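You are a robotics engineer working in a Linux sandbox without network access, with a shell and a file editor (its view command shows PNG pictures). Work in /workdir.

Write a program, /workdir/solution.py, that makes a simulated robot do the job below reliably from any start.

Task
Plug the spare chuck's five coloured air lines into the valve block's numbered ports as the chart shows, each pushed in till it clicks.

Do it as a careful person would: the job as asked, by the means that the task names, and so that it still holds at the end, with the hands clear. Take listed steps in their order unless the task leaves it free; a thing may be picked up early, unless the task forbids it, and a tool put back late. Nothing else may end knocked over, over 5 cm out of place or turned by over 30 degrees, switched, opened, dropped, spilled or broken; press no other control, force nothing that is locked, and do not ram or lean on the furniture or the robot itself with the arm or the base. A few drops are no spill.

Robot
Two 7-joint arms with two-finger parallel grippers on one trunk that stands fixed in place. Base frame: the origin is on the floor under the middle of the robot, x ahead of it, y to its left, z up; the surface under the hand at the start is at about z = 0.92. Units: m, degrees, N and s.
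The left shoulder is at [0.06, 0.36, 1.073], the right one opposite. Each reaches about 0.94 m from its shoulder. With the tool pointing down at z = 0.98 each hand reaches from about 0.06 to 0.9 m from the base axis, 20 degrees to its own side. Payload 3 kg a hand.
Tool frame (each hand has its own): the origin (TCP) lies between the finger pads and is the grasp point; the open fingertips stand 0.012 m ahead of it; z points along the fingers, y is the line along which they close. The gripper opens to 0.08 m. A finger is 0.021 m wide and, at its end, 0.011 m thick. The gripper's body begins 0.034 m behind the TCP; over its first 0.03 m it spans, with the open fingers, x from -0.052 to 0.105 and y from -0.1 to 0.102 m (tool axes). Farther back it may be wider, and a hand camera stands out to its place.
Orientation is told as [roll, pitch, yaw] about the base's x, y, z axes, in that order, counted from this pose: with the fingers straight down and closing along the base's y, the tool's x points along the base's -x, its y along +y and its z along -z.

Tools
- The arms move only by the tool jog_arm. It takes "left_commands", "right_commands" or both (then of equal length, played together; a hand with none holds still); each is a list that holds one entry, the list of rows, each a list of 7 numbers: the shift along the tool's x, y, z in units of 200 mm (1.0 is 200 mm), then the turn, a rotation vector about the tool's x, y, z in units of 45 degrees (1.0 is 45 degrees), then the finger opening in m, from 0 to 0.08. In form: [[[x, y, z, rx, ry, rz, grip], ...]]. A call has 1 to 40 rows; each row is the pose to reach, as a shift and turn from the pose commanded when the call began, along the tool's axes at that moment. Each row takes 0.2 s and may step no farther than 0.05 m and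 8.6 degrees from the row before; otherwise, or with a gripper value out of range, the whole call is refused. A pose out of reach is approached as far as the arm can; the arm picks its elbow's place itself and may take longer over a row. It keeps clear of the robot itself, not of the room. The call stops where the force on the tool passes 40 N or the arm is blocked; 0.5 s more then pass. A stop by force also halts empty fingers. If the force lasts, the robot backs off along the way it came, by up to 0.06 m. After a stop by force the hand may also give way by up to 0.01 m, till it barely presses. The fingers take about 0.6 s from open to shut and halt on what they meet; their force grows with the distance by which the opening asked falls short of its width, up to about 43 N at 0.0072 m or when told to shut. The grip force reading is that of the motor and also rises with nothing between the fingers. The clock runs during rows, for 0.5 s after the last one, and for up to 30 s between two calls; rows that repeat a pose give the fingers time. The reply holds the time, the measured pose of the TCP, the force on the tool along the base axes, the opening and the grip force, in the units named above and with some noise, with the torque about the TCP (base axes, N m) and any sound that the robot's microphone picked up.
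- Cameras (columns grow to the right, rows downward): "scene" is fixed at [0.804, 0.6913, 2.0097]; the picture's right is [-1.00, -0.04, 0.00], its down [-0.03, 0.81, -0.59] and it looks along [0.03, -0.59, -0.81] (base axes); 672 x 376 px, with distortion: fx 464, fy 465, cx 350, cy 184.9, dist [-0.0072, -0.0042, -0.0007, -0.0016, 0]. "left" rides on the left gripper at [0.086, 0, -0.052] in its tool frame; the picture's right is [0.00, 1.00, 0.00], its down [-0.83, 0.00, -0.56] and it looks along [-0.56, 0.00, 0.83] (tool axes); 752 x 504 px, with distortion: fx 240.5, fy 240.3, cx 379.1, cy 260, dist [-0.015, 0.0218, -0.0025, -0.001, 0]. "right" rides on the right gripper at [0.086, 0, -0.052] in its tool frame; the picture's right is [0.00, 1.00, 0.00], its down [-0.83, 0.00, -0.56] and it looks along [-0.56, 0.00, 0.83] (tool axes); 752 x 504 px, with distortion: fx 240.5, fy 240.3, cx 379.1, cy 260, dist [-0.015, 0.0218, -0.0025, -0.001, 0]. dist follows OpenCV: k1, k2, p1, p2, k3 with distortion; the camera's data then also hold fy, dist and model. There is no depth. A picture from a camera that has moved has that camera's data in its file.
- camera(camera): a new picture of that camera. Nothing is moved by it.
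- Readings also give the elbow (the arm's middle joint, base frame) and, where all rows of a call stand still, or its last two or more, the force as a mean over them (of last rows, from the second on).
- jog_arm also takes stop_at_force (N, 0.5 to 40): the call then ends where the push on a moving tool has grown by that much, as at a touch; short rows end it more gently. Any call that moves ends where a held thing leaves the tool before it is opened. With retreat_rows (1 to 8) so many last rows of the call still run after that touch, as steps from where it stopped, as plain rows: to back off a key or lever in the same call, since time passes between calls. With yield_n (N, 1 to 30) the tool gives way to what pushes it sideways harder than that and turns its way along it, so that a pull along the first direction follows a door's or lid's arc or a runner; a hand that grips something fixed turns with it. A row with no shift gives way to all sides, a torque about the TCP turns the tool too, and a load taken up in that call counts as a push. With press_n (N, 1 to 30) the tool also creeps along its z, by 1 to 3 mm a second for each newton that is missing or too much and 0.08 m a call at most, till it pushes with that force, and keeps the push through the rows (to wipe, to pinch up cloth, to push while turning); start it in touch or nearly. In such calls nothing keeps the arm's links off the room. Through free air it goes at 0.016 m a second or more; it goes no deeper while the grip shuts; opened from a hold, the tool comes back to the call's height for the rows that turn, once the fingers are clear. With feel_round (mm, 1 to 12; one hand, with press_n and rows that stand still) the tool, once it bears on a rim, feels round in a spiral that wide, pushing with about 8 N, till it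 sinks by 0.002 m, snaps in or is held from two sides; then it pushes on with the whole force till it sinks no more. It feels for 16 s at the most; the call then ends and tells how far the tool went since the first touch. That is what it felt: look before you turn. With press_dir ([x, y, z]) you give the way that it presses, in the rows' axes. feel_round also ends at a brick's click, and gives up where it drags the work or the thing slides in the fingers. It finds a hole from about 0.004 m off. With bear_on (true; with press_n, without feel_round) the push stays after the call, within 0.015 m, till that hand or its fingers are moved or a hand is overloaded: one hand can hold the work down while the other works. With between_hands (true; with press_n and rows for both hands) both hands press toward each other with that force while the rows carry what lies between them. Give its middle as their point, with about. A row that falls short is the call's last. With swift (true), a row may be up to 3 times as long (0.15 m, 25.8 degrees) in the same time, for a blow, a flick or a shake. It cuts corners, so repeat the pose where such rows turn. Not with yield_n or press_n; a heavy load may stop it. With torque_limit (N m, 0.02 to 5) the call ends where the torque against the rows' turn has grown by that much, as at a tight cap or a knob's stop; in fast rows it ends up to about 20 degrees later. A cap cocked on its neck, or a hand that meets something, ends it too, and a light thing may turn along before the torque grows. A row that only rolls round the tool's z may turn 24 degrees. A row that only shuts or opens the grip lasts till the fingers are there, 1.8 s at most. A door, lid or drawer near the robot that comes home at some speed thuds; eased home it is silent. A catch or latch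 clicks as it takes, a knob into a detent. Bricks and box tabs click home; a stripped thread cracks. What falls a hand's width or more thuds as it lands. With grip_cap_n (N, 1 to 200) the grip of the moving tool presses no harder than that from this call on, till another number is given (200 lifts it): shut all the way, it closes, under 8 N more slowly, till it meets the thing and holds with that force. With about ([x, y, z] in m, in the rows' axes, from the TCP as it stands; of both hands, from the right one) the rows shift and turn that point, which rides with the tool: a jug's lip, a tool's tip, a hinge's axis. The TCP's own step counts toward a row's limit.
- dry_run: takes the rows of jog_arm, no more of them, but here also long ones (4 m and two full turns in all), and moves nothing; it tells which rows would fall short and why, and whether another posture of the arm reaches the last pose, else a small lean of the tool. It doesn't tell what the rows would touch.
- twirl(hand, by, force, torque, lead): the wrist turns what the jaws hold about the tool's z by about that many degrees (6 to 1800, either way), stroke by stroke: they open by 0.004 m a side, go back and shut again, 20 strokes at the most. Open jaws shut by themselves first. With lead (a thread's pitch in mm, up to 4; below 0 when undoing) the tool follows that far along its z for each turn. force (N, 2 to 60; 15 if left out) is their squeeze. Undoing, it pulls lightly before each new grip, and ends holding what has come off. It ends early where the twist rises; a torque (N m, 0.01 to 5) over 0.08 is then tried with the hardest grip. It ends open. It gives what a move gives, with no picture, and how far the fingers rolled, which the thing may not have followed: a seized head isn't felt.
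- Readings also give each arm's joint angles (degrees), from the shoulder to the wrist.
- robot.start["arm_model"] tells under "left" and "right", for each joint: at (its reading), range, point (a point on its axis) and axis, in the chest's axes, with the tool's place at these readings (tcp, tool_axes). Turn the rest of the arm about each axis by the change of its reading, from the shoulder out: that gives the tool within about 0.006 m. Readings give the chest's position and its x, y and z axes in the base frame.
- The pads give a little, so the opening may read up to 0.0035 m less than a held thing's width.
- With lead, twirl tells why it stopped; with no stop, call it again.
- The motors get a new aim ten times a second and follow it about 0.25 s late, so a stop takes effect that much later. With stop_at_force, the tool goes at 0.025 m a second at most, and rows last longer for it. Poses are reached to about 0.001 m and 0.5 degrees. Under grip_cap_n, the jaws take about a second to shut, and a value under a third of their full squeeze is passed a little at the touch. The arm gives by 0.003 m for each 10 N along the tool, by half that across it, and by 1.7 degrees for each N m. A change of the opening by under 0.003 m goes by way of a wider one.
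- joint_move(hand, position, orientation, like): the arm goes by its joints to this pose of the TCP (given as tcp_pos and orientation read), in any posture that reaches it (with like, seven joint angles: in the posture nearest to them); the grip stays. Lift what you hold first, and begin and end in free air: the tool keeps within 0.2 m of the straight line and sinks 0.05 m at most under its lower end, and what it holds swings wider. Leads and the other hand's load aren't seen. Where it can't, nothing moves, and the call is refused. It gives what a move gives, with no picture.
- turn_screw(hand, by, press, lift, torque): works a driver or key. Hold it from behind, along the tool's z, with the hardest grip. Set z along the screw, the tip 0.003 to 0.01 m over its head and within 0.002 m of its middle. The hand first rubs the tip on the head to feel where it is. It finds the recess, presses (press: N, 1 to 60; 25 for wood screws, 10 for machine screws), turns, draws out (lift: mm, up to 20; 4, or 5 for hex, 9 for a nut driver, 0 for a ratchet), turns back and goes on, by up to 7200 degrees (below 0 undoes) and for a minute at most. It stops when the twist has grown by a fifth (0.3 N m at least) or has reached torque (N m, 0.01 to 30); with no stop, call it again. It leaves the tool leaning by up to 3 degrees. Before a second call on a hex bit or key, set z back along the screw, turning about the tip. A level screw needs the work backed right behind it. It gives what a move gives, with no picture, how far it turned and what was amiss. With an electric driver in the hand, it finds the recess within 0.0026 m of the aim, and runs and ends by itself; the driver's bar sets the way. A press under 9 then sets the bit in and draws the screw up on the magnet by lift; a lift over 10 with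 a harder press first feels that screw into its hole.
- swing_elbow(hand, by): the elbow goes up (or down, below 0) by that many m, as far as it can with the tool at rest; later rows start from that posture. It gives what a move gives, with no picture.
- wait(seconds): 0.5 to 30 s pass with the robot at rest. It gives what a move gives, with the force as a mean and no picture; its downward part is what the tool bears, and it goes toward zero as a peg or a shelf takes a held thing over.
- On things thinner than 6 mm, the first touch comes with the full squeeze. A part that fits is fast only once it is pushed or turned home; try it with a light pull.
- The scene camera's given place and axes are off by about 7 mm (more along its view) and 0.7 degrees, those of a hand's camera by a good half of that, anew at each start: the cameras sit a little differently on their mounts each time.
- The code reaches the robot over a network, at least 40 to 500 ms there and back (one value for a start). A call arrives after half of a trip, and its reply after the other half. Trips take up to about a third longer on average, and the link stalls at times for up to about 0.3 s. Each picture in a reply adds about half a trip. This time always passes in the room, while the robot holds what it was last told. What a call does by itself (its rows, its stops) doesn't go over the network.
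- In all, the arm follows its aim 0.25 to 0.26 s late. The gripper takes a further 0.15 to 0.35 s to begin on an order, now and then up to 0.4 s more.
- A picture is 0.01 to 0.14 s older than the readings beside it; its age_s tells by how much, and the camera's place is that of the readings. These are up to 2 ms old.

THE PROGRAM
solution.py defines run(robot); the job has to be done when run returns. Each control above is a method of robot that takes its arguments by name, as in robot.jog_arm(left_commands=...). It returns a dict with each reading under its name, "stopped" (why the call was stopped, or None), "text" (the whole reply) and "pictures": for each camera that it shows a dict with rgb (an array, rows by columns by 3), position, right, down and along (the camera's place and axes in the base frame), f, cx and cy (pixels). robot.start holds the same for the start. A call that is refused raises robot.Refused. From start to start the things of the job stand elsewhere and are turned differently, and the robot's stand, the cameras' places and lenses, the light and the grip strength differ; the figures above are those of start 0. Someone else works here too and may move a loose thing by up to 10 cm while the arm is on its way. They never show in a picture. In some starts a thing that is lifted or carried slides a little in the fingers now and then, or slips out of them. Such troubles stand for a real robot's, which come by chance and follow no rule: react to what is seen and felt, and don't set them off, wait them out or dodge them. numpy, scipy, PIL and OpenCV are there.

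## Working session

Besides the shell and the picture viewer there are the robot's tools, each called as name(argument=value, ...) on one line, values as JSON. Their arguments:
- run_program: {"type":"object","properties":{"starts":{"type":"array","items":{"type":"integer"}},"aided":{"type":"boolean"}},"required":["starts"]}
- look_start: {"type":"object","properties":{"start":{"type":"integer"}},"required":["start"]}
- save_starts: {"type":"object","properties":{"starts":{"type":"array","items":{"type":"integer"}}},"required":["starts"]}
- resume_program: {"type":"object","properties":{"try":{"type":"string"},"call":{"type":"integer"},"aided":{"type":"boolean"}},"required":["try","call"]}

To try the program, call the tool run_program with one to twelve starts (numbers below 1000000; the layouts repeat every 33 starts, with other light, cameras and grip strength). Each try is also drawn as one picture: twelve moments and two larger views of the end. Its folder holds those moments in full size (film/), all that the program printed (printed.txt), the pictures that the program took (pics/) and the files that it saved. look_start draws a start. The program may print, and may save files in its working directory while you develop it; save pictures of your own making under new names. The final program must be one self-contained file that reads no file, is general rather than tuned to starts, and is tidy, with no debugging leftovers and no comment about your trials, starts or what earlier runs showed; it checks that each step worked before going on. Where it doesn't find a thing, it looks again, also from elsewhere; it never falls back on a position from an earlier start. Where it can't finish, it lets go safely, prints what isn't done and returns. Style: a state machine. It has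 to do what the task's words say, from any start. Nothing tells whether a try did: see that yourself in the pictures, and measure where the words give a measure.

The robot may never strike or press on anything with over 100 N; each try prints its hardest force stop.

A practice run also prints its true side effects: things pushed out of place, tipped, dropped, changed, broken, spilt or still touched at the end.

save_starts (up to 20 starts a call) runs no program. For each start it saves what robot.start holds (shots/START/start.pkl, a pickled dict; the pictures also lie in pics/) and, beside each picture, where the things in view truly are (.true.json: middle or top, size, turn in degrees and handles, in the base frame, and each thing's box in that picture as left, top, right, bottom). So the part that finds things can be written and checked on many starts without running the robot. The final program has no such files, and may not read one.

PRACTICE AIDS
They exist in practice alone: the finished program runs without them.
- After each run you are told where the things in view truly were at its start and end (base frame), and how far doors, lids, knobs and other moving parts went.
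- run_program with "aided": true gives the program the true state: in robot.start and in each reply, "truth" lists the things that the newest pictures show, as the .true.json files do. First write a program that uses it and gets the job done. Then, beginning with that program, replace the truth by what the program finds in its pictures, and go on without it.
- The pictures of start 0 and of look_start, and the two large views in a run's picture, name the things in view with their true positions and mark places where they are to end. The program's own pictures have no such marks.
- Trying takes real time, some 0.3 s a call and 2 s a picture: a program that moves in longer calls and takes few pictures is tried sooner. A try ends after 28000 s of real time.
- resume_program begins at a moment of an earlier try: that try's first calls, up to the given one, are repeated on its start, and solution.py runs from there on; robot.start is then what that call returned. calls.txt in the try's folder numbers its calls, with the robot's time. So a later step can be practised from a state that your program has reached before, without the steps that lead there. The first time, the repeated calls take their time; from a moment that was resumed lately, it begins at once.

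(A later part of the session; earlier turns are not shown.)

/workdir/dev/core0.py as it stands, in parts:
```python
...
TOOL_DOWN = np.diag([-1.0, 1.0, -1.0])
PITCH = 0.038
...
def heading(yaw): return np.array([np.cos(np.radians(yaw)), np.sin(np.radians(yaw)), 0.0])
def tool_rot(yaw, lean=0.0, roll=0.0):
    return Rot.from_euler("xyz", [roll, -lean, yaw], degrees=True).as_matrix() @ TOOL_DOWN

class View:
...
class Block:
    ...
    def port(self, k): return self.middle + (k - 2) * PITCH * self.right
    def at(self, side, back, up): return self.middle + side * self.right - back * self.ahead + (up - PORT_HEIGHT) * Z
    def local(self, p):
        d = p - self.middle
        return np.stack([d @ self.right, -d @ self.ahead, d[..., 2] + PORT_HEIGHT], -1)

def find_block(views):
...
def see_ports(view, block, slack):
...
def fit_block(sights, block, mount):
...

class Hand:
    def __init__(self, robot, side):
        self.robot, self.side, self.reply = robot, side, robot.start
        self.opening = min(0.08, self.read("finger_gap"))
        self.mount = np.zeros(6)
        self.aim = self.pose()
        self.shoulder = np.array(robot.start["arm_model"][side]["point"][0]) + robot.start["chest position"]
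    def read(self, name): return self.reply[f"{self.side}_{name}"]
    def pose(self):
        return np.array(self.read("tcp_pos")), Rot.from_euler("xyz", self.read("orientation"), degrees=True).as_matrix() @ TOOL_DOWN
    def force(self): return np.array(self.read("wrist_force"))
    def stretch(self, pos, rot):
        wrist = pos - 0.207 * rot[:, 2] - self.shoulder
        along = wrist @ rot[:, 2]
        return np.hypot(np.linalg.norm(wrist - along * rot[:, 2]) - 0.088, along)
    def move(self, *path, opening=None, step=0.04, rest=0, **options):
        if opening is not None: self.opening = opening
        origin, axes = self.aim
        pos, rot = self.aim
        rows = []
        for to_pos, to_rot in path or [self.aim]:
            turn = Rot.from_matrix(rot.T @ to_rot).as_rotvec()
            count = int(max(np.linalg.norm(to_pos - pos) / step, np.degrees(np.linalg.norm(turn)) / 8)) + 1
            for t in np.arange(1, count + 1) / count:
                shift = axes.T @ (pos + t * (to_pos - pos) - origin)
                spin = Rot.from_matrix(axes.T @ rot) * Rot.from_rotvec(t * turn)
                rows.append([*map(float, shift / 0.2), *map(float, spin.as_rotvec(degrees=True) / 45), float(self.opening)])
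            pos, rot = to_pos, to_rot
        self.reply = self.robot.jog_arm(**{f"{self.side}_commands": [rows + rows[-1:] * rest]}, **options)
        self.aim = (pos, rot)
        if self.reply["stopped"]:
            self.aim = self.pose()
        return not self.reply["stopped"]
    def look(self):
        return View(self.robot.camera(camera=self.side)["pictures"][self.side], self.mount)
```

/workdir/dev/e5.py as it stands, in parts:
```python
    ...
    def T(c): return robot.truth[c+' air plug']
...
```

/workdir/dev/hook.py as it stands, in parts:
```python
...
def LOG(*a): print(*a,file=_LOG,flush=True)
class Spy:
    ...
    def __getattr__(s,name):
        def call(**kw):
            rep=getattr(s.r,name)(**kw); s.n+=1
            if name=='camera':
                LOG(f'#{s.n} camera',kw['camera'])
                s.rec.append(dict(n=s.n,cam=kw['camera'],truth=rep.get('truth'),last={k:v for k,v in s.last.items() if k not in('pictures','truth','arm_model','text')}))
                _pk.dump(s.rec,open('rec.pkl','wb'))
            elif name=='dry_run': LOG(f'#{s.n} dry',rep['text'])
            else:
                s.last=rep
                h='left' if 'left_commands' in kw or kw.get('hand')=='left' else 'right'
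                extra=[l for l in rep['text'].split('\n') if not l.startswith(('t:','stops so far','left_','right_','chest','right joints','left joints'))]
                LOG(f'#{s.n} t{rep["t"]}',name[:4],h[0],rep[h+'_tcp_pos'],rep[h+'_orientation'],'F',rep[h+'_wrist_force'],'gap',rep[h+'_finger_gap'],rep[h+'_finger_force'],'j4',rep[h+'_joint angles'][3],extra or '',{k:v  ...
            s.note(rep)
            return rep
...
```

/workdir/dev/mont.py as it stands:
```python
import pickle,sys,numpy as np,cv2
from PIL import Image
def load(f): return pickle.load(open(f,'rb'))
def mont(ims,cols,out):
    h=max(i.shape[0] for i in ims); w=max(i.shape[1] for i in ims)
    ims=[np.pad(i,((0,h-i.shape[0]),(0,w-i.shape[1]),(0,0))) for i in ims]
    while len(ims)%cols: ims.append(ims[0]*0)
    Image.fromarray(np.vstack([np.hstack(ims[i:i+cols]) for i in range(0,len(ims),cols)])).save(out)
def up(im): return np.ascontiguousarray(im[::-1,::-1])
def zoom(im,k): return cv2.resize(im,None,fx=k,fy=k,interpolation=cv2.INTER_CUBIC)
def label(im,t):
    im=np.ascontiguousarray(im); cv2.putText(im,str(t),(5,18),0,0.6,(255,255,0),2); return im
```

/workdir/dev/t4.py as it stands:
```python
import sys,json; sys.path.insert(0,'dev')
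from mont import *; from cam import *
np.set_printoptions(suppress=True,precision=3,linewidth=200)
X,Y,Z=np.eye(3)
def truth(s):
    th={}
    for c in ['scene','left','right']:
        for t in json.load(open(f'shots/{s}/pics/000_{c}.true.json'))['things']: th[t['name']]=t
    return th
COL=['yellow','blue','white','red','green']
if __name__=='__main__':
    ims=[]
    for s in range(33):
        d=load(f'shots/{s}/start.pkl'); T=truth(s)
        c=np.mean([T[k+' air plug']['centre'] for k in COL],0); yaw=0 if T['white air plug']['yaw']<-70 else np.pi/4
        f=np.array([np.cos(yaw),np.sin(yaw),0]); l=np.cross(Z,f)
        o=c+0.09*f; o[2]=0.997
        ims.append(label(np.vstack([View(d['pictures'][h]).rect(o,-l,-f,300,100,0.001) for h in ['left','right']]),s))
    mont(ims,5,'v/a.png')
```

```bash
cd /workdir; cat > dev/t7.py <<'E'
import sys; sys.path.insert(0,'dev')
from t4 import *
from core0 import *
for s in range(33):
    d=load(f'shots/{s}/start.pkl'); T=truth(s)
    b=find_block([View(d['pictures'][h]) for h in ('left','right')])
    print(s,round(b.yaw),b.middle[:2],' '.join('%s %5.2f %3d'%(c[0],b.local(np.array(T[c+' air plug']['centre']))[0]/PITCH+2,1000*b.local(np.array(T[c+' air plug']['centre']))[1]) for c in COL))
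E
python dev/t7.py; cat runs/007_start25/pics/0{3,4}*_right.json | head -c 1500; ls runs/007_start25/pics | grep png | tr '\n' ' '
```

```text
0 44 [0.74  0.054] y -0.23  46 b  0.66  56 w  1.97  55 r  2.97  49 g  4.02  64
1 45 [0.741 0.067] y  0.15  64 b  1.20  98 w  2.19  78 r  3.18  76 g  4.35  65
2 45 [ 0.716 -0.057] y -0.22  82 b  0.67  71 w  1.87  53 r  2.84  54 g  4.00  79
3 -1 [ 0.465 -0.387] y -0.86  89 b  0.68  44 w  1.83  78 r  2.87  59 g  4.62  80
4 0 [ 0.46  -0.441] y -1.08  55 b  0.60  66 w  1.52  76 r  2.84  66 g  4.60  69
5 45 [0.709 0.017] y -0.04  48 b  0.97  66 w  2.04  56 r  2.98  43 g  4.67  86
6 0 [ 0.462 -0.391] y -1.11  47 b  0.86  41 w  1.94  70 r  2.97  46 g  4.23  56
7 45 [ 0.737 -0.083] y -0.28  68 b  0.98  76 w  2.15  54 r  3.16  52 g  5.17  50
8 45 [0.74  0.122] y -0.25  83 b  1.06  69 w  2.00  70 r  3.07  53 g  4.09  76
9 0 [ 0.518 -0.435] y -0.34  71 b  0.79  81 w  1.68  57 r  2.84  88 g  4.08  55
10 0 [ 0.508 -0.391] y -0.46  52 b  0.49  57 w  1.44  65 r  2.62  56 g  4.44  81
11 45 [ 0.746 -0.013] y -0.27  46 b  0.98  60 w  2.03  84 r  3.08  61 g  4.77  54
12 45 [ 0.747 -0.025] y -0.26  44 b  0.89  39 w  1.78  40 r  2.75  40 g  4.35  46
13 0 [ 0.512 -0.434] y -0.70  77 b  0.80  81 w  1.88  54 r  2.88  80 g  4.54  75
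14 45 [0.7   0.023] y -0.50  59 b  0.91  46 w  2.31  58 r  3.29  66 g  4.28  58
15 45 [0.7   0.014] y -0.06  36 b  1.13  67 w  2.04  71 r  3.12  63 g  4.72  42
16 45 [ 0.704 -0.053] y -0.38  56 b  1.09  70 w  2.09  43 r  3.00  57 g  4.92  39
17 45 [0.736 0.064] y -0.61  56 b  0.92  64 w  2.11  84 r  3.11  57 g  5.31  61
18 45 [ 0.706 -0.121] y  0.04  78 b  1.14  63 w  2.15  52 r  3.11  41 g  4.71  59
19 45 [ 0.699 -0.049] y  0.07  71 b  1.06  66 w  2.04  63 r  3.03  78 g  5.08  41
20 45 [0.706 0.088] y  0.07  50 b  1.00  74 w  2.08  55 r  3.07  66 g  4.16  85
21 45 [ 0.736 -0.087] y -0.48  47 b  0.58  47 w  1.62  38 r  2.87  66 g  4.60  41
22 44 [ 0.741 -0.091] y -1.00  74 b  0.91  41 w  2.07  73 r  3.04  63 g  3.98  39
23 1 [ 0.507 -0.435] y -0.76  44 b  0.53  51 w  2.06  50 r  3.01  38 g  4.61  54
24 45 [ 0.708 -0.058] y -1.02  43 b  0.52  45 w  1.57  62 r  2.78  37 g  4.69  39
25 45 [0.71  0.158] y -0.86  44 b  0.61  54 w  1.71  71 r  3.00  56 g  4.71  71
26 45 [0.701 0.09 ] y -0.45  83 b  0.88  49 w  1.85  50 r  3.25  70 g  4.31  71
27 0 [ 0.455 -0.433] y  0.05  38 b  1.03  49 w  1.95  53 r  3.05  52 g  4.92  58
28 0 [ 0.503 -0.438] y -0.73  49 b  0.98  46 w  2.03  63 r  3.06  47 g  4.19  45
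29 45 [0.708 0.014] y -0.27  70 b  0.68  62 w  1.74  43 r  2.86  45 g  4.29  48
30 0 [ 0.514 -0.376] y -0.27  59 b  0.97  83 w  1.86  62 r  3.10  80 g  4.28  53
31 0 [ 0.457 -0.431] y -0.68  41 b  1.27  38 w  2.21  44 r  3.24  40 g  4.32  76
32 0 [ 0.564 -0.396] y -1.13  57 b  0.85  56 w  1.90  55 r  2.85  63 g  4.53  77
{"position": [0.5546, 0.1154, 0.9964], "right": [-0.7082, 0.7059, 0.004], "down": [0.4899, 0.4874, 0.7228], "along": [0.5083, 0.5139, -0.691], "f": 240.5, "cx": 379.1, "cy": 260.0, "fy": 240.3, "dist": [-0.015, 0.0218, -0.0025, -0.001, 0], "model": "radial", "age_s": 0.111}{"position": [0.575, 0.1358, 0.9984], "right": [-0.7124, 0.7018, -0.0025], "down": [0.4888, 0.4987, 0.7158], "along": [0.5036, 0.5087, -0.6983], "f": 240.5, "cx": 379.1, "cy": 260.0, "fy": 240.3, "dist": [-0.015, 0.0218, -0.0025, -0.001, 0], "model": "radial", "age_s": 0.095}{"position": [0.5358, 0.117, 1.0276], "right": [-0.7896, 0.6135, 0.0009], "down": [0.4249, 0.5458, 0.7222], "along": [0.4426, 0.5707, -0.6917], "f": 240.5, "cx": 379.1, "cy": 260.0, "fy": 240.3, "dist": [-0.015, 0.0218, -0.0025, -0.001, 0], "model": "radial", "age_s": 0.09}{"position": [0.5407, 0.1254, 0.9893], "right": [-0.7884, 0.6151, -0.002], "down": [0.4242, 0.5461, 0.7225], "along": [0.4454, 0.5688, -0.6915], "f": 240.5, "cx": 379.1, "cy": 260.0, "fy": 240.3, "dist": [-0.015, 0.0218, -0.0025, -0.001, 0], "model": "radial", "age_s": 0.101}{"position": [0.5407, 0.1252, 0.9881], "right": [-0.7886, 0.6148, -0.0017], "down": [0.4241, 0.5459, 0.7226], "along": [0.4453, 0.5691, -0.6912], "f": 240.5, "cx": 379.1, "cy": 260.0, "fy": 240.3, "dist": [-0.015, 0.0218, -0.0025, -0.001, 0], "model": "radial", "age_s": 0.092}{"position": [0.5423, 0.1258, 0.9955], "right": [-0.7884, 0.6151, 0.0049], "down": [0.4305, 0.5462, 0.7186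], "along": [0.43000_left.png 000_right.png 000_scene.png 002_left.png 007_right.png 009_right.png 012_right.png 014_right.png 016_right.png 019_right.png 021_right.png 024_right.png 026_right.png 028_right.png 031_right.png 033_right.png 040_right.png 043_right.png 045_right.png 047_right.png 050_right.png 052_right.png 054_right.png 057_right.png 059_right.png 061_right.png 064_right.png 066_right.png 069_right.png 071_right.png 073_right.png 076_right.png 078_right.png 081_right.png 083_right.png 085_right.png 088_right.png 095_right.png 098_right.png 100_right.png 102_right.png 105_right.png 107_right.png 114_right.png 117_right.png 119_right.png 121_right.png 124_right.png 126_right.png 133_right.png 
```

```bash
cd /workdir; ls runs/007_start25/film; python - <<'E'
import sys; sys.path.insert(0,'dev')
from mont import *
r='runs/007_start25/'
ims=[up(np.array(Image.open(r+f'pics/{n}_right.png').convert('RGB'))) for n in ['007','040','043','045']]
mont(ims,2,'v/a.png')
E
```

```text
00_0s.png
01_14s.png
02_26s.png
03_38s.png
04_52s.png
05_65s.png
06_76s.png
07_88s.png
08_99s.png
09_111s.png
10_126s.png
11_137s.png
```

View /workdir/v/a.png

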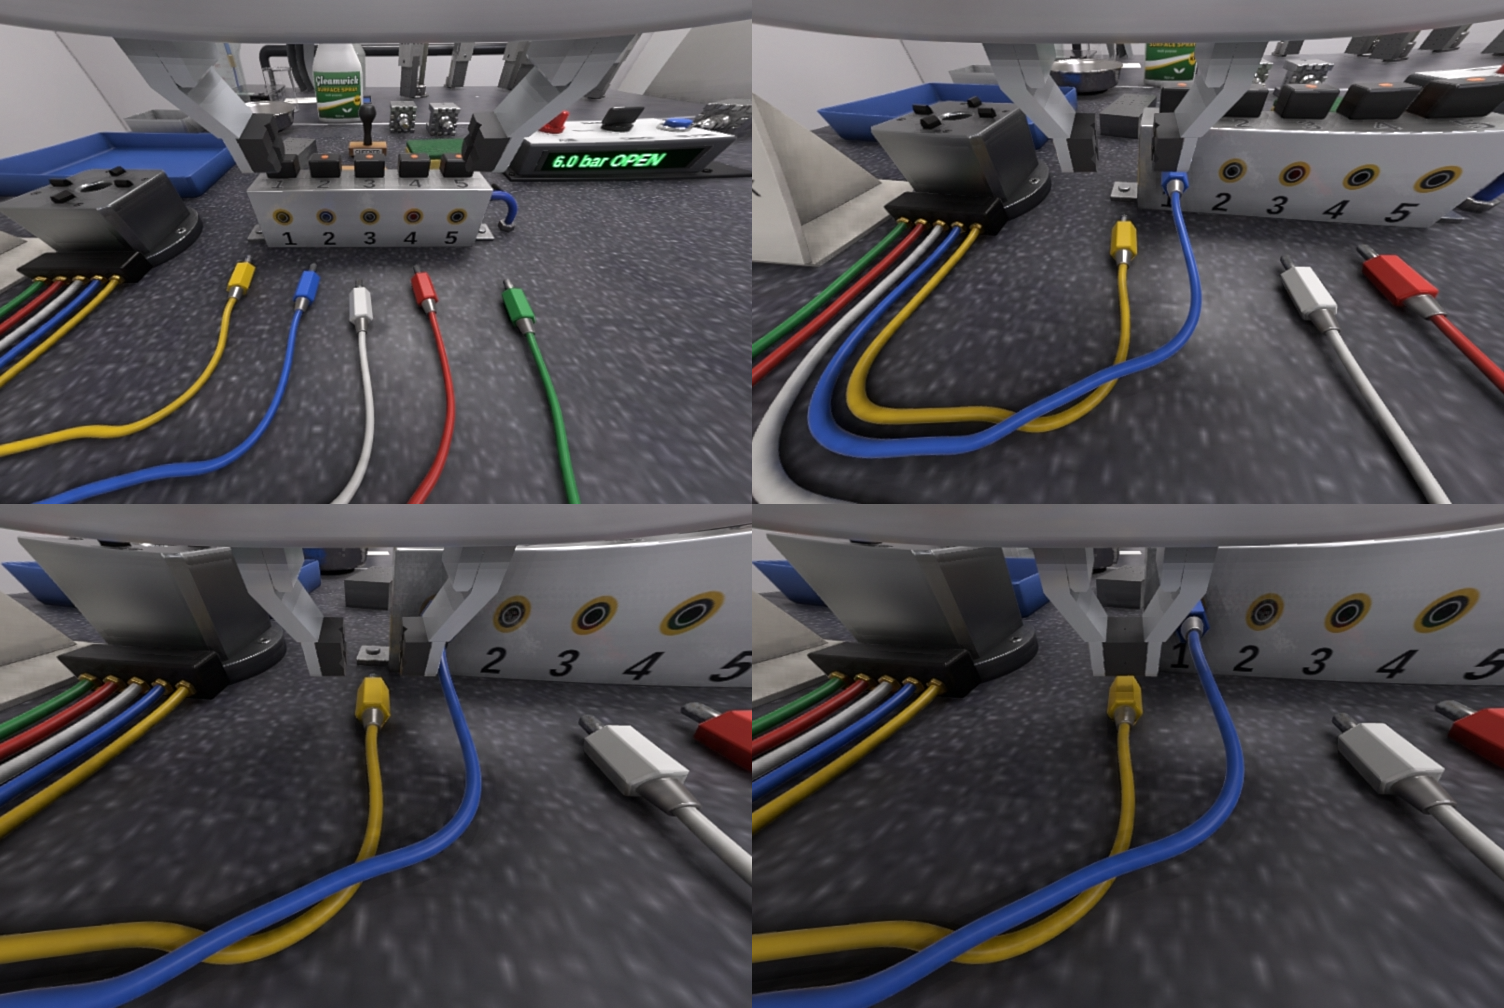

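```bash
cd /workdir; python - <<'E'
import sys; sys.path.insert(0,'dev')
from mont import *; from core0 import *
np.set_printoptions(suppress=True,precision=3,linewidth=200)
rec=load('runs/007_start25/rec.pkl')
for r in rec:
    if r['n'] in (34,36,38,44,46,48,54,56,58):
        l=r['last']; R=Rot.from_euler('z',l['right_orientation'][2],degrees=True).as_matrix()
        print(r['n'],l['right_tcp_pos'],l['right_orientation'],'F',R.T@l['right_wrist_force'],'T',R.T@l['right_wrist_torque'])
E
grep cal runs/007_start25/log.txt | tail -1
```

```text
34 [0.5944, 0.1929, 0.9946] [0.0, -12.1, 52.2] F [ 0.781 -0.027 -1.   ] T [-0.004  0.022  0.01 ]
36 [0.5991, 0.2005, 0.9566] [-0.2, -12.1, 52.1] F [-2.035  0.824  2.8  ] T [-0.066 -0.013 -0.08 ]
38 [0.5991, 0.2006, 0.9553] [-0.1, -12.1, 52.1] F [-0.605  0.289  1.   ] T [-0.017  0.038 -0.01 ]
44 [0.5951, 0.1915, 0.9956] [-0.1, -12.1, 57.0] F [ 0.805  0.046 -0.4  ] T [-0.017 -0.011  0.   ]
46 [0.6006, 0.1994, 0.96] [-0.2, -12.1, 56.9] F [-1.271  0.485  1.7  ] T [-0.052  0.026 -0.06 ]
48 [0.6008, 0.1995, 0.9589] [-0.2, -12.1, 56.9] F [0.528 0.106 0.   ] T [-0.014  0.003  0.   ]
54 [0.5957, 0.1904, 0.9948] [-0.5, -12.1, 55.9] F [-0.638  0.051  0.1  ] T [0.017 0.011 0.02 ]
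56 [0.6017, 0.1991, 0.9512] [-0.6, -12.0, 55.9] F [-1.418  0.489  1.4  ] T [-0.017 -0.011 -0.02 ]
58 [0.6018, 0.1992, 0.95] [-0.6, -12.0, 55.8] F [ 0.334 -0.136  0.2  ] T [ 0.014 -0.003  0.   ]
cal 3 [0.7061 0.1604 0.956 ] 45.39 [-0.6174  0.4119 -4.3436  1.4621  5.4731 -2.0407] [0.1445 0.1399 0.1903 2.6417] 0.17
```

```bash
cd /workdir; python - <<'E'
import re
s=open('dev/core0.py').read()
i=s.index('class Hand:')
open('dev/core1.py','w').write(s[:i]+'''class Hand:
    def __init__(self, robot, side):
        self.robot, self.side, self.reply = robot, side, robot.start
        self.opening = min(0.08, self.read("finger_gap"))
        self.mount = np.zeros(6)
        self.aim = self.pose()
        self.shoulder = np.array(robot.start["arm_model"][side]["point"][0]) + robot.start["chest position"]
        self.clicked = False
    def read(self, name): return self.reply[f"{self.side}_{name}"]
    def pose(self):
        return np.array(self.read("tcp_pos")), Rot.from_euler("xyz", self.read("orientation"), degrees=True).as_matrix() @ TOOL_DOWN
    def force(self): return np.array(self.read("wrist_force"))
    def stretch(self, pos, rot):
        wrist = pos - 0.207 * rot[:, 2] - self.shoulder
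        along = wrist @ rot[:, 2]
        return np.hypot(np.linalg.norm(wrist - along * rot[:, 2]) - 0.088, along)
    def move(self, *path, opening=None, step=0.04, rest=1, **options):
        if opening is not None:
            self.opening = opening
        poses = [self.aim]
        for to_pos, to_rot in path or [self.aim]:
            pos, rot = poses[-1]
            turn = Rot.from_matrix(rot.T @ to_rot).as_rotvec()
            count = int(max(np.linalg.norm(to_pos - pos) / step, np.degrees(np.linalg.norm(turn)) / 8)) + 1
            poses += [(pos + t * (to_pos - pos), rot @ Rot.from_rotvec(t * turn).as_matrix())
                      for t in np.arange(1, count + 1) / count]
        poses = poses[1:] + poses[-1:] * rest
        for first in range(0, len(poses), 40):
            origin, axes = self.aim
            rows = [[*map(float, axes.T @ (pos - origin) / 0.2),
                     *map(float, Rot.from_matrix(axes.T @ rot).as_rotvec(degrees=True) / 45), float(self.opening)]
                    for pos, rot in poses[first:first + 40]]
            self.reply = self.robot.jog_arm(**{f"{self.side}_commands": [rows]}, **options)
            self.clicked |= "snap" in self.reply["text"]
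            self.aim = poses[first:first + 40][-1]
            if self.reply["stopped"]:
                self.aim = self.pose()
                return False
        return True
    def settle(self, pos, rot, within=0.0008):
        for _ in range(3):
            if np.linalg.norm(self.pose()[0] - pos) < within:
                return True
            self.aim = self.pose()
            self.move((pos, rot), step=0.01)
        return np.linalg.norm(self.pose()[0] - pos) < 2 * within
    def look(self):
        return View(self.robot.camera(camera=self.side)["pictures"][self.side], self.mount)
''')
s=open('dev/hook.py').read()
s=s.replace("'F',rep[h+'_wrist_force'],","'F',rep[h+'_wrist_force'],'T',rep[h+'_wrist_torque'],").replace("extra or ''","[e[:110] for e in extra if e] or ''")
open('dev/hook.py','w').write(s)
E
cat > dev/e6.py <<'E'

COLS=['yellow','blue','white','red','green']
CHART=dict(blue=0,yellow=1,green=2,white=3,red=4)
def run(robot):
    a=Hand(robot,'right'); b=Hand(robot,'left')
    block=find_block([View(robot.start['pictures'][h]) for h in ('left','right')])
    p=block.at(-0.39,0.22,0.27)
    b.move((p,tool_rot(block.yaw,5))); b.look()
    b.move((np.array([0.38,0.42,1.3]),tool_rot(0)))
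    mid=(a.stretch(block.at(0,0.05,0.1),tool_rot(block.yaw,10)))
    L=15 if mid>0.45 else 5
    sights=[]
    a.move((block.at(0,0.075,0.25),tool_rot(block.yaw,L)))
    for i,(side,back,up,yaw,lean,roll) in enumerate([(0,.075,.125,0,L,0),(0.02,.07,.10,25,L,0),(-0.02,.07,.10,-25,L,0),(0,.065,.11,0,L,18),(0,.065,.11,0,L,-18),(0,.07,.11,0,L-20,0)]):
        a.move((block.at(side,back,up),tool_rot(block.yaw+yaw,lean,roll)),rest=1)
        v=a.look(); s=see_ports(v,block,0.015 if i<2 else 0.005); sights+=s
        block,a.mount,spread,rms=fit_block(sights,block,a.mount)
    LOG('cal',len(s),block.middle,round(block.yaw,2),a.mount*1000,spread[6:]*1000,round(rms,2))
    _pk.dump((block.middle,block.yaw,a.mount),open('cal.pkl','wb'))
    def T(c): return robot.truth[c+' air plug']
    def lane(c): return block.local(np.array(T(c)['centre']))[0]/PITCH+2
    def inhand(c,tag,look=True):
        if look: a.look()
        t=T(c); p,R=a.pose(); yaw=a.read('orientation')[2]; ax=tool_rot(yaw)
        d=np.round(ax.T@(np.array(t['centre'])-p)*1000,1)
        LOG('   HAND',tag,c,d,round(t['yaw']+90-yaw),t['tilt'],t['foot_top_z'],'gap',a.read('finger_gap'))
        return d
    seated=set()
    BACK,UP,HIGH=0.0065,0.008,0.07
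    for job in range(14):
        a.move((block.at(0,0.075,0.125),tool_rot(block.yaw,L)),opening=0.08); a.look()
        loose=[c for c in COLS if c not in seated]
        LOG('SURVEY',[(c,round(lane(c),2),round(1000*block.local(np.array(T(c)['centre']))[1]),round(1000*(T(c)['centre'][2]-0.92)),round(T(c)['yaw']+90-block.yaw),T(c)['tilt']) for c in loose])
        if not loose: break
        ready=[c for c in loose if all(abs(lane(d)-CHART[c])>0.97 for d in loose if d!=c)]
        if ready:
            c=min(ready,key=lane); park=None
            dest=block.port(CHART[c])-(0.010+BACK+0.022)*block.ahead+UP*Z
        else:
            opts=[(d,s) for d,s in [(min(loose,key=lane),-1.15),(max(loose,key=lane),5.2)] if -0.97<=lane(d)<=4.97 and any(abs(lane(d)-CHART[e])<=0.97 for e in loose if e!=d)]
            c,park=min(opts,key=lambda o:abs(lane(o[0])-o[1]))
            dest=block.at((park-2)*PITCH,0.065+BACK,0.007+UP)
        LOG('JOB',c,park)
        for _ in range(3):
            t=T(c); yaw=t['yaw']+90; f=heading(yaw); g=np.array(t['centre'])-BACK*f+UP*Z
            leans=[l for l in sorted(range(-10,24,2),key=lambda l:abs(l-12)) if all(0.225<a.stretch(q,tool_rot(y,l))<0.70 for q,y in[(g,yaw),(dest,block.yaw),(dest+0.025*block.ahead,block.yaw)])]
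            lean=leans[0]; R=tool_rot(yaw,lean)
            top=np.array([*g[:2],block.bench+0.075])
            a.move((top+0.015*Z+0.03*block.right,tool_rot(yaw,lean))); a.look()
            a.move((top,R),opening=0.022); a.look()
            if np.linalg.norm(np.subtract(t['centre'],T(c)['centre']))<0.002: break
        ok=a.move((g,R),step=0.015,stop_at_force=8)
        if not ok: ok=a.move((g,R),step=0.005,stop_at_force=8)
        LOG('   DESCENT',ok,np.round(block.local(a.pose()[0])-block.local(g),4)*1000)
        if a.pose()[0][2]-g[2]>0.003:
            a.move((top,R)); continue
        a.move(opening=0.0,rest=0); d0=inhand(c,'grasp')
        R2=tool_rot(block.yaw,lean)
        over=np.array([*dest[:2],block.bench+HIGH])
        a.move((np.array([*g[:2],block.bench+HIGH]),R),step=0.015); inhand(c,'lift',False)
        if a.read('finger_gap')>0.008: a.move((over,R2),step=0.015); inhand(c,'carry',False)
        if a.read('finger_gap')<0.008:
            LOG('LOST',c); a.look(); continue
        if park is not None:
            a.move((dest,R2),step=0.015,stop_at_force=8); inhand(c,'down')
            a.move(opening=0.022,rest=0); a.move((over,R2)); continue
        a.move((dest,R2),step=0.015,stop_at_force=10); a.settle(dest,R2); d=inhand(c,'pre')
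        if a.read('finger_gap')<0.008:
            LOG('LOST',c); a.move((over,R2)); continue
        end=dest+0.022*block.ahead
        if abs(d[2]-8)>1.5: LOG('SLID',c,d0,d); end=end+(d[2]-8)*0.001*Z; a.move((end-0.022*block.ahead,R2))
        a.clicked=False
        for _ in range(2):
            a.move((end+0.006*block.ahead,R2),step=0.004,stop_at_force=24)
            inhand(c,'push',False)
            if a.clicked: break
        p=a.pose()[0]
        a.move((a.aim[0]-0.003*block.ahead,R2),rest=2)
        a.move(opening=0.022,rest=0)
        a.move((a.aim[0]+0.04*Z-0.005*block.ahead,R2))
        LOG('RESULT',c,a.clicked)
        if a.clicked: seated.add(c)
    print('seated',len(seated),'jobs',job)
E
cat dev/core1.py dev/e6.py dev/hook.py > solution.py
```

```text
(no output)
```

run_program(starts=[0,25,31,12], aided=true)

```text
start 0: the program ran to its end; ended at 211 s after 187 calls; force stops 1, the hardest at 40 N; side effects: none; picture: runs/009_start0/film.png
truly, at the start (base frame, m): yellow air line middle [0.556, 0.082, 0.923]; yellow air plug middle [0.647, 0.082, 0.927], turned -45.0 degrees; blue air line middle [0.552, 0.062, 0.923]; blue air plug middle [0.664, 0.051, 0.927], turned -43.0 degrees; white air line middle [0.558, 0.042, 0.923]; white air plug middle [0.699, 0.016, 0.927], turned -39.0 degrees; red air line middle [0.56, 0.028, 0.923]; red air plug middle [0.73, -0.007, 0.927], turned -44.0 degrees; green air line middle [0.557, 0.007, 0.923]; green air plug middle [0.747, -0.046, 0.927], turned -44.0 degrees; port chart middle [0.391, 0.232, 0.987], turned -45.0 degrees; finished parts tray middle [0.629, 0.417, 0.935], turned -45.0 degrees; finished workpiece middle [0.792, 0.283, 0.933], turned 35.0 degrees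; nail brush middle [0.792, 0.141, 0.937], turned -45.0 degrees; hex key middle [0.898, 0.035, 0.922], turned -35.0 degrees
truly, at the end (base frame, m): yellow air line middle [0.553, 0.084, 0.923]; yellow air plug middle [0.633, 0.095, 0.927], turned -32.0 degrees; blue air line middle [0.563, 0.079, 0.934]; blue air plug middle [0.68, 0.1, 0.956], turned -45.0 degrees; white air line middle [0.577, 0.05, 0.925]; white air plug middle [0.718, 0.045, 0.927], turned -28.0 degrees; red air line middle [0.597, 0.029, 0.929]; red air plug middle [0.788, -0.007, 0.956], turned -45.0 degrees; green air line middle [0.572, 0.0, 0.923]; green air plug middle [0.779, -0.077, 0.927], turned -57.0 degrees; nail brush middle [0.792, 0.141, 0.937], turned -45.0 degrees; hex key middle [0.898, 0.035, 0.922], turned -35.0 degrees; sponge middle [0.948, 0.113, 0.936]; finished workpiece middle [0.792, 0.283, 0.933], turned 35.0 degrees; rubber stamp middle [0.905, 0.226, 0.959], turned -45.0 degrees; air supply valve middle [1.058, 0.011, 0.982], turned to 90.0 degrees (shut 0.0, open 90.0)
truly, parts that move: air supply valve turns from 0 (shut) to 90 (open) degrees: 90 at the start, 90 to 90 on the way, 90 at the end; chuck valve turns from 0 (shut) to 90 (open) degrees: 0 at the start, 0 to 0 on the way, 0 at the end
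seated 2 jobs 13

start 25: the program ran to its end; ended at 190 s after 139 calls; force stops 0; side effects: none; picture: runs/009_start25/film.png
truly, at the start (base frame, m): yellow air line middle [0.517, 0.192, 0.923]; yellow air plug middle [0.602, 0.204, 0.927], turned -38.0 degrees; blue air line middle [0.517, 0.17, 0.923]; blue air plug middle [0.634, 0.157, 0.927], turned -48.0 degrees; white air line middle [0.519, 0.146, 0.923]; white air plug middle [0.652, 0.116, 0.927], turned -40.0 degrees; red air line middle [0.526, 0.131, 0.923]; red air plug middle [0.697, 0.092, 0.927], turned -39.0 degrees; green air line middle [0.528, 0.11, 0.923]; green air plug middle [0.732, 0.035, 0.927], turned -50.0 degrees; port chart middle [0.408, 0.41, 0.987], turned -46.0 degrees; finished parts tray middle [0.594, 0.523, 0.935], turned -45.0 degrees; finished workpiece middle [0.756, 0.389, 0.933], turned 35.0 degrees; nail brush middle [0.757, 0.248, 0.937], turned -45.0 degrees; cut-out slug middle [0.675, 0.688, 0.929], turned -50.0 degrees; cut-out slug middle [0.642, 0.721, 0.928], turned -70.0 degrees
truly, at the end (base frame, m): yellow air line middle [0.561, 0.182, 0.937]; yellow air plug middle [0.671, 0.18, 0.956], turned -45.0 degrees; blue air line middle [0.527, 0.186, 0.93]; blue air plug middle [0.644, 0.206, 0.956], turned -45.0 degrees; white air line middle [0.564, 0.152, 0.935]; white air plug middle [0.725, 0.126, 0.956], turned -45.0 degrees; red air line middle [0.56, 0.138, 0.929]; red air plug middle [0.752, 0.099, 0.956], turned -45.0 degrees; green air line middle [0.504, 0.149, 0.929]; green air plug middle [0.698, 0.153, 0.956], turned -45.0 degrees; nail brush middle [0.757, 0.248, 0.937], turned -45.0 degrees; hex key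 middle [0.863, 0.142, 0.922], turned -35.0 degrees; sponge middle [0.912, 0.22, 0.936]; finished workpiece middle [0.756, 0.389, 0.933], turned 35.0 degrees; rubber stamp middle [0.87, 0.333, 0.959], turned -45.0 degrees; port chart middle [0.408, 0.41, 0.987], turned -46.0 degrees
truly, parts that move: air supply valve turns from 0 (shut) to 90 (open) degrees: 90 at the start, 90 to 90 on the way, 90 at the end; chuck valve turns from 0 (shut) to 90 (open) degrees: 0 at the start, 0 to 0 on the way, 0 at the end
seated 5 jobs 7

start 31: the program ran to its end; ended at 160 s after 142 calls; force stops 0; side effects: none; picture: runs/009_start31/film.png
truly, at the start (base frame, m): yellow air line middle [0.349, -0.277, 0.923]; yellow air plug middle [0.415, -0.329, 0.927], turned -96.0 degrees; blue air line middle [0.341, -0.301, 0.923]; blue air plug middle [0.418, -0.403, 0.927], turned -92.0 degrees; white air line middle [0.327, -0.315, 0.923]; white air plug middle [0.412, -0.439, 0.927], turned -92.0 degrees; red air line middle [0.318, -0.327, 0.923]; red air plug middle [0.416, -0.478, 0.927], turned -90.0 degrees; green air line middle [0.293, -0.34, 0.923]; green air plug middle [0.38, -0.519, 0.927], turned -92.0 degrees; port chart middle [0.409, -0.048, 0.987], turned -71.0 degrees; finished parts tray middle [0.64, -0.1, 0.935], turned -90.0 degrees; nail brush middle [0.56, -0.41, 0.937], turned -90.0 degrees; hex key middle [0.56, -0.56, 0.922], turned -80.0 degrees
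truly, at the end (base frame, m): yellow air line middle [0.349, -0.277, 0.923]; yellow air plug middle [0.415, -0.329, 0.927], turned -96.0 degrees; blue air line middle [0.341, -0.301, 0.923]; blue air plug middle [0.418, -0.403, 0.927], turned -92.0 degrees; white air line middle [0.327, -0.315, 0.923]; white air plug middle [0.412, -0.439, 0.927], turned -92.0 degrees; red air line middle [0.318, -0.327, 0.923]; red air plug middle [0.416, -0.478, 0.927], turned -90.0 degrees; green air line middle [0.293, -0.34, 0.923]; green air plug middle [0.38, -0.519, 0.927], turned -92.0 degrees; nail brush middle [0.56, -0.41, 0.937], turned -90.0 degrees; finished workpiece middle [0.66, -0.31, 0.933], turned -10.0 degrees; port chart middle [0.409, -0.048, 0.987], turned -71.0 degrees; hex key middle [0.56, -0.56, 0.922], turned -80.0 degrees; rubber stamp middle [0.7, -0.43, 0.959], turned -90.0 degrees; sponge middle [0.65, -0.54, 0.936]
truly, parts that move: air supply valve turns from 0 (shut) to 90 (open) degrees: 90 at the start, 90 to 90 on the way, 90 at the end
seated 0 jobs 13

start 12: the program ran to its end; ended at 231 s after 182 calls; force stops 0; side effects: none; picture: runs/009_start12/film.png
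truly, at the start (base frame, m): yellow air line middle [0.558, 0.009, 0.923]; yellow air plug middle [0.654, 0.004, 0.927], turned -51.0 degrees; blue air line middle [0.566, -0.009, 0.923]; blue air plug middle [0.689, -0.023, 0.927], turned -44.0 degrees; white air line middle [0.564, -0.025, 0.923]; white air plug middle [0.712, -0.048, 0.927], turned -43.0 degrees; red air line middle [0.563, -0.04, 0.923]; red air plug middle [0.738, -0.074, 0.927], turned -45.0 degrees; green air line middle [0.573, -0.065, 0.923]; green air plug middle [0.777, -0.121, 0.927], turned -40.0 degrees; port chart middle [0.442, 0.226, 0.987], turned -41.0 degrees; finished parts tray middle [0.629, 0.347, 0.935], turned -45.0 degrees; finished workpiece middle [0.792, 0.212, 0.933], turned 35.0 degrees; nail brush middle [0.792, 0.071, 0.937], turned -45.0 degrees
truly, at the end (base frame, m): yellow air line middle [0.55, 0.016, 0.926]; yellow air plug middle [0.632, 0.028, 0.928], turned -37.0 degrees; blue air line middle [0.562, 0.008, 0.929]; blue air plug middle [0.679, 0.028, 0.955], turned -44.0 degrees; white air line middle [0.597, -0.023, 0.936]; white air plug middle [0.761, -0.051, 0.956], turned -45.0 degrees; red air line middle [0.595, -0.041, 0.929]; red air plug middle [0.788, -0.078, 0.956], turned -45.0 degrees; green air line middle [0.574, -0.07, 0.923]; green air plug middle [0.781, -0.149, 0.927], turned -47.0 degrees; nail brush middle [0.792, 0.071, 0.937], turned -45.0 degrees; finished workpiece middle [0.792, 0.212, 0.933], turned 35.0 degrees; port chart middle [0.442, 0.226, 0.987], turned -41.0 degrees; rubber stamp middle [0.905, 0.156, 0.959], turned -45.0 degrees; sponge middle [0.948, 0.043, 0.936]; finished parts tray middle [0.629, 0.347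, 0.935], turned -45.0 degrees
truly, parts that move: air supply valve turns from 0 (shut) to 90 (open) degrees: 90 at the start, 90 to 90 on the way, 90 at the end; chuck valve turns from 0 (shut) to 90 (open) degrees: 0 at the start, 0 to 0 on the way, 0 at the end
seated 3 jobs 13
```

```bash
cd /workdir; cat > dev/lg <<'E'
#!/bin/bash
grep -E "SURVEY|JOB|DESCENT|HAND|LOST|SLID|RESULT|stopped|heard|STATE|NOTE" $1/log.txt | sed -E "s/np.float64\(([^)]*)\)/\1/g; s/stopped in row ([0-9]+) \(right hand\): the force on the tool /STOP \1 /; s/changed by as much.*//" | cut -c1-${2:-200}
E
chmod +x dev/lg; dev/lg runs/009_start31 | head -14; echo; dev/lg runs/009_start0 | head -75
```

```text
SURVEY [('yellow', -0.82, 47, 7, -6, 90), ('blue', 1.13, 43, 7, -2, 90), ('white', 2.08, 49, 7, -2, 90), ('red', 3.1, 45, 7, 0, 90), ('green', 4.18, 81, 7, -2, 90)]
JOB yellow -1.15
#23 t26.2 jog_ r [0.409, -0.328, 0.9429] [0.3, -6.3, -5.7] F [-0.3, 0.3, -0.7] T [0.0, 0.02, -0.01] gap 0.0215 0.1 j4 167.5 ['STOP 6 
#24 t27.4 jog_ r [0.4094, -0.3273, 0.9418] [0.9, -6.9, -5.6] F [0.7, 0.2, 0.7] T [0.0, -0.01, -0.02] gap 0.0215 0.0 j4 167.9 ['STOP 3 
   DESCENT False [-1.  -0.9  6.8]
SURVEY [('yellow', -0.82, 47, 7, -6, 90), ('blue', 1.13, 43, 7, -2, 90), ('white', 2.08, 49, 7, -2, 90), ('red', 3.1, 45, 7, 0, 90), ('green', 4.18, 81, 7, -2, 90)]
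JOB yellow -1.15
#32 t36.0 jog_ r [0.4088, -0.3281, 0.9428] [0.4, -6.4, -5.8] F [-0.6, 0.4, -0.3] T [0.05, -0.07, -0.01] gap 0.0224 0.1 j4 167.6 ['STOP 6 
#33 t37.1 jog_ r [0.4094, -0.3281, 0.9422] [0.6, -6.7, -5.7] F [0.1, 0.0, -0.3] T [0.01, -0.03, 0.0] gap 0.0224 0.1 j4 167.7 ['STOP 3 
   DESCENT False [-0.2 -0.9  7.2]
SURVEY [('yellow', -0.82, 47, 7, -6, 90), ('blue', 1.13, 43, 7, -2, 90), ('white', 2.08, 49, 7, -2, 90), ('red', 3.1, 45, 7, 0, 90), ('green', 4.18, 81, 7, -2, 90)]
JOB yellow -1.15
#41 t46.1 jog_ r [0.4091, -0.3277, 0.943] [0.2, -6.4, -5.6] F [0.1, 0.7, 0.9] T [0.11, -0.07, -0.06] gap 0.0225 0.1 j4 167.5 ['STOP 6 
#42 t47.2 jog_ r [0.4089, -0.3281, 0.942] [0.8, -6.6, -5.6] F [0.5, 0.0, -0.5] T [0.01, -0.04, 0.01] gap 0.0225 0.0 j4 167.7 ['STOP 3 

SURVEY [('yellow', -0.27, 47, 7, 0, 90), ('blue', 0.62, 57, 7, 2, 90), ('white', 1.92, 57, 7, 6, 90), ('red', 2.93, 51, 7, 1, 90), ('green', 3.97, 66, 7, 1, 90)]
JOB yellow -1.15
   DESCENT True [ 0.3 -0.6 -0.6]
   HAND grasp yellow [-5.9  0.3  7.4] -1 91 [0.92, 0.935] gap 0.0145
   HAND lift yellow [-6.5 -0.2  6.9] 0 91 [0.974, 0.989] gap 0.0145
   HAND carry yellow [-5.8 -0.4  7.6] 0 91 [0.974, 0.989] gap 0.0145
   HAND down yellow [-5.9 -0.4  7.4] 0 91 [0.92, 0.935] gap 0.0145
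SURVEY [('yellow', -1.15, 66, 7, 10, 90), ('blue', 0.62, 57, 7, 0, 90), ('white', 1.92, 57, 7, 6, 90), ('red', 2.93, 51, 7, 1, 90), ('green', 3.97, 66, 7, 1, 90)]
JOB blue None
   DESCENT True [-0.6 -1.7  1.1]
   HAND grasp blue [-4.7 -0.5  9.2] 0 91 [0.92, 0.935] gap 0.0143
   HAND lift blue [-5.2 -0.3  9.3] 0 91 [0.973, 0.988] gap 0.0143
   HAND carry blue [-4.6 -0.1  9.4] 0 91 [0.973, 0.987] gap 0.0143
   HAND pre blue [-5.4 -0.2  9.7] 0 91 [0.947, 0.962] gap 0.0143
SLID blue [-4.7 -0.5  9.2] [-5.4 -0.2  9.7]
#46 t53.2 jog_ r [0.6766, 0.0968, 0.9653] [-0.1, -11.4, 44.9] F [-12.5, -13.2, 0.9] T [-0.13, 0.13, -0.02] gap 0.0143 43.3 j4 79.2 ['heard: snap'] {'stop_at_force': 24}
   HAND push blue [-4.7 -0.1  9.3] 0 90 [0.949, 0.963] gap 0.0143
RESULT blue True
SURVEY [('yellow', -1.13, 65, 7, 14, 90), ('white', 1.92, 57, 7, 6, 90), ('red', 2.93, 51, 7, 1, 90), ('green', 3.97, 66, 7, 1, 90)]
JOB green 5.2
   DESCENT True [0.3 0.3 0.4]
   HAND grasp green [-6.8  0.3  8.4] 0 90 [0.92, 0.934] gap 0.0144
   HAND lift green [-7.3  0.7  8.2] 0 90 [0.975, 0.989] gap 0.0144
   HAND carry green [-7.3  0.5  8.5] 0 90 [0.974, 0.988] gap 0.0144
   HAND down green [-7.1 -0.1  8.5] 0 90 [0.92, 0.934] gap 0.0144
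#63 t74.4 jog_ r [0.7738, -0.0824, 0.9339] [0.0, -12.1, 44.9] F [1.2, 0.2, 0.2] T [-0.02, 0.02, -0.03] gap 0.0285 0.1 j4 80.8 ['STOP 1 passed its limit at 40 N (the readings are from after the'] 
SURVEY [('yellow', -1.13, 65, 7, 14, 90), ('white', 1.92, 57, 7, 6, 90), ('red', 2.93, 51, 7, 1, 90), ('green', 5.14, 65, 7, -12, 90)]
JOB red None
   DESCENT True [-1.  -0.3 -0.9]
   HAND grasp red [-5.4 -0.3  6.9] -1 90 [0.92, 0.934] gap 0.0144
   HAND lift red [-5.7  0.3  7.2] -1 90 [0.976, 0.99] gap 0.0144
   HAND carry red [-5.9  0.4  6.6] -1 90 [0.976, 0.99] gap 0.0144
   HAND pre red [-5.7 -0.3  7.4] -1 90 [0.949, 0.963] gap 0.0144
#81 t95.8 jog_ r [0.7835, -0.011, 0.9633] [0.1, -11.7, 44.9] F [-18.0, -11.3, 0.7] T [-0.03, 0.06, 0.11] gap 0.0144 42.8 j4 63.9 ['heard: snap'] {'stop_at_force': 24}
   HAND push red [-6.  -0.3  7.3] 0 89 [0.949, 0.963] gap 0.0144
RESULT red True
SURVEY [('yellow', -1.13, 65, 7, 14, 90), ('white', 1.92, 57, 7, 6, 90), ('green', 5.14, 65, 7, -12, 90)]
JOB white None
   DESCENT True [-0.8 -0.5 -0.1]
   HAND grasp white [-5.3 -0.   7.8] 0 91 [0.92, 0.934] gap 0.0144
   HAND lift white [-7.   0.2  9.8] 2 94 [0.968, 0.992] gap 0.0127
   HAND carry white [-6.9 -0.2  9.9] 2 94 [0.967, 0.991] gap 0.0127
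   HAND pre white [-6.3 -0.1  9.8] 2 94 [0.943, 0.966] gap 0.0127
SLID white [-5.3 -0.   7.8] [-6.3 -0.1  9.8]
#102 t120.1 jog_ r [0.7478, 0.0055, 0.9683] [0.2, -12.0, 44.9] F [-3.3, -3.1, 0.8] T [-0.02, 0.02, 0.01] gap 0.0127 43.2 j4 75.0 ['STOP 6 
   HAND push white [-6.2  0.2 10.3] 2 94 [0.947, 0.97] gap 0.0127
#103 t121.4 jog_ r [0.748, 0.0056, 0.9678] [-0.2, -11.5, 44.9] F [-6.1, -5.2, 1.9] T [-0.01, 0.0, -0.04] gap 0.0127 43.1 j4 74.5 ['STOP 3 
   HAND push white [-6.6 -0.4  9.8] 2 93 [0.946, 0.969] gap 0.0127
RESULT white False
SURVEY [('yellow', -0.78, 48, 7, 13, 90), ('white', 1.73, 23, 7, 17, 90), ('green', 5.14, 65, 7, -12, 90)]
JOB white None
#113 t132.6 jog_ r [0.7177, 0.0409, 0.9581] [-0.7, -12.4, 61.9] F [-0.6, -0.2, 1.0] T [-0.01, -0.08, -0.07] gap 0.0224 0.0 j4 78.3 ['STOP 4 
#114 t133.8 jog_ r [0.717, 0.0411, 0.9581] [-0.7, -12.3, 62.2] F [0.3, 0.2, 0.6] T [0.02, -0.04, 0.02] gap 0.0224 0.0 j4 78.3 ['STOP 3 
   DESCENT False [ 0.1 -2.8 23.1]
SURVEY [('yellow', -0.78, 48, 7, 13, 90), ('white', 1.73, 23, 7, 17, 90), ('green', 5.14, 65, 7, -12, 90)]
JOB white None
#122 t141.9 jog_ r [0.7143, 0.0394, 0.9593] [0.2, -11.8, 61.8] F [-0.4, -0.3, 1.2] T [-0.02, -0.07, -0.04] gap 0.0214 0.0 j4 78.3 ['STOP 4 
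#123 t143.2 jog_ r [0.7146, 0.0392, 0.9586] [-0.1, -11.8, 61.7] F [-0.8, 0.0, 1.3] T [-0.01, 0.0, -0.01] gap 0.0214 0.1 j4 78.5 ['STOP 3 
   DESCENT False [-0.2  0.3 23.6]
SURVEY [('yellow', -0.78, 48, 7, 13, 90), ('white', 1.73, 23, 7, 17, 90), ('green', 5.14, 65, 7, -12, 90)]
JOB white None
#131 t151.6 jog_ r [0.7138, 0.0386, 0.9595] [0.5, -12.3, 62.2] F [-0.7, 0.4, 1.6] T [-0.05, -0.16, -0.09] gap 0.0222 0.0 j4 78.9 ['STOP 4 
#132 t152.7 jog_ r [0.7143, 0.0392, 0.9589] [0.1, -12.3, 62.1] F [-0.4, -0.3, 1.2] T [-0.05, -0.16, -0.04] gap 0.0222 0.1 j4 78.9 ['STOP 3 
   DESCENT False [-0.4  0.5 23.9]
SURVEY [('yellow', -0.78, 48, 7, 13, 90), ('white', 1.73, 23, 7, 17, 90), ('green', 5.14, 65, 7, -12, 90)]
JOB white None
#140 t161.2 jog_ r [0.7139, 0.0382, 0.9587] [0.0, -11.9, 62.1] F [-2.7, -0.1, 2.1] T [-0.05, -0.3, -0.06] gap 0.0223 0.1 j4 78.8 ['STOP 4 
#141 t162.3 jog_ r [0.7146, 0.0384, 0.9589] [0.0, -11.7, 62.1] F [-2.0, -0.5, 2.7] T [0.0, -0.27, -0.12] gap 0.0223 0.1 j4 78.3 ['STOP 2 
   DESCENT False [ 0.4  0.9 23.9]
SURVEY [('yellow', -0.78, 48, 7, 13, 90), ('white', 1.73, 23, 7, 17, 90), ('green', 5.14, 65, 7, -12, 90)]
JOB white None
#149 t170.7 jog_ r [0.7148, 0.0388, 0.9588] [0.0, -12.0, 62.1] F [-1.5, -1.1, 1.8] T [-0.05, -0.3, -0.18] gap 0.0216 0.0 j4 78.5 ['STOP 4 
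#150 t171.8 jog_ r [0.716, 0.039, 0.9587] [-0.1, -12.0, 61.9] F [-0.4, -1.2, 1.6] T [0.0, -0.16, -0.06] gap 0.0216 0.0 j4 78.2 ['STOP 3 
   DESCENT False [ 0.9 -0.6 23.7]
SURVEY [('yellow', -0.78, 48, 7, 13, 90), ('white', 1.73, 23, 7, 17, 90), ('green', 5.14, 65, 7, -12, 90)]
```

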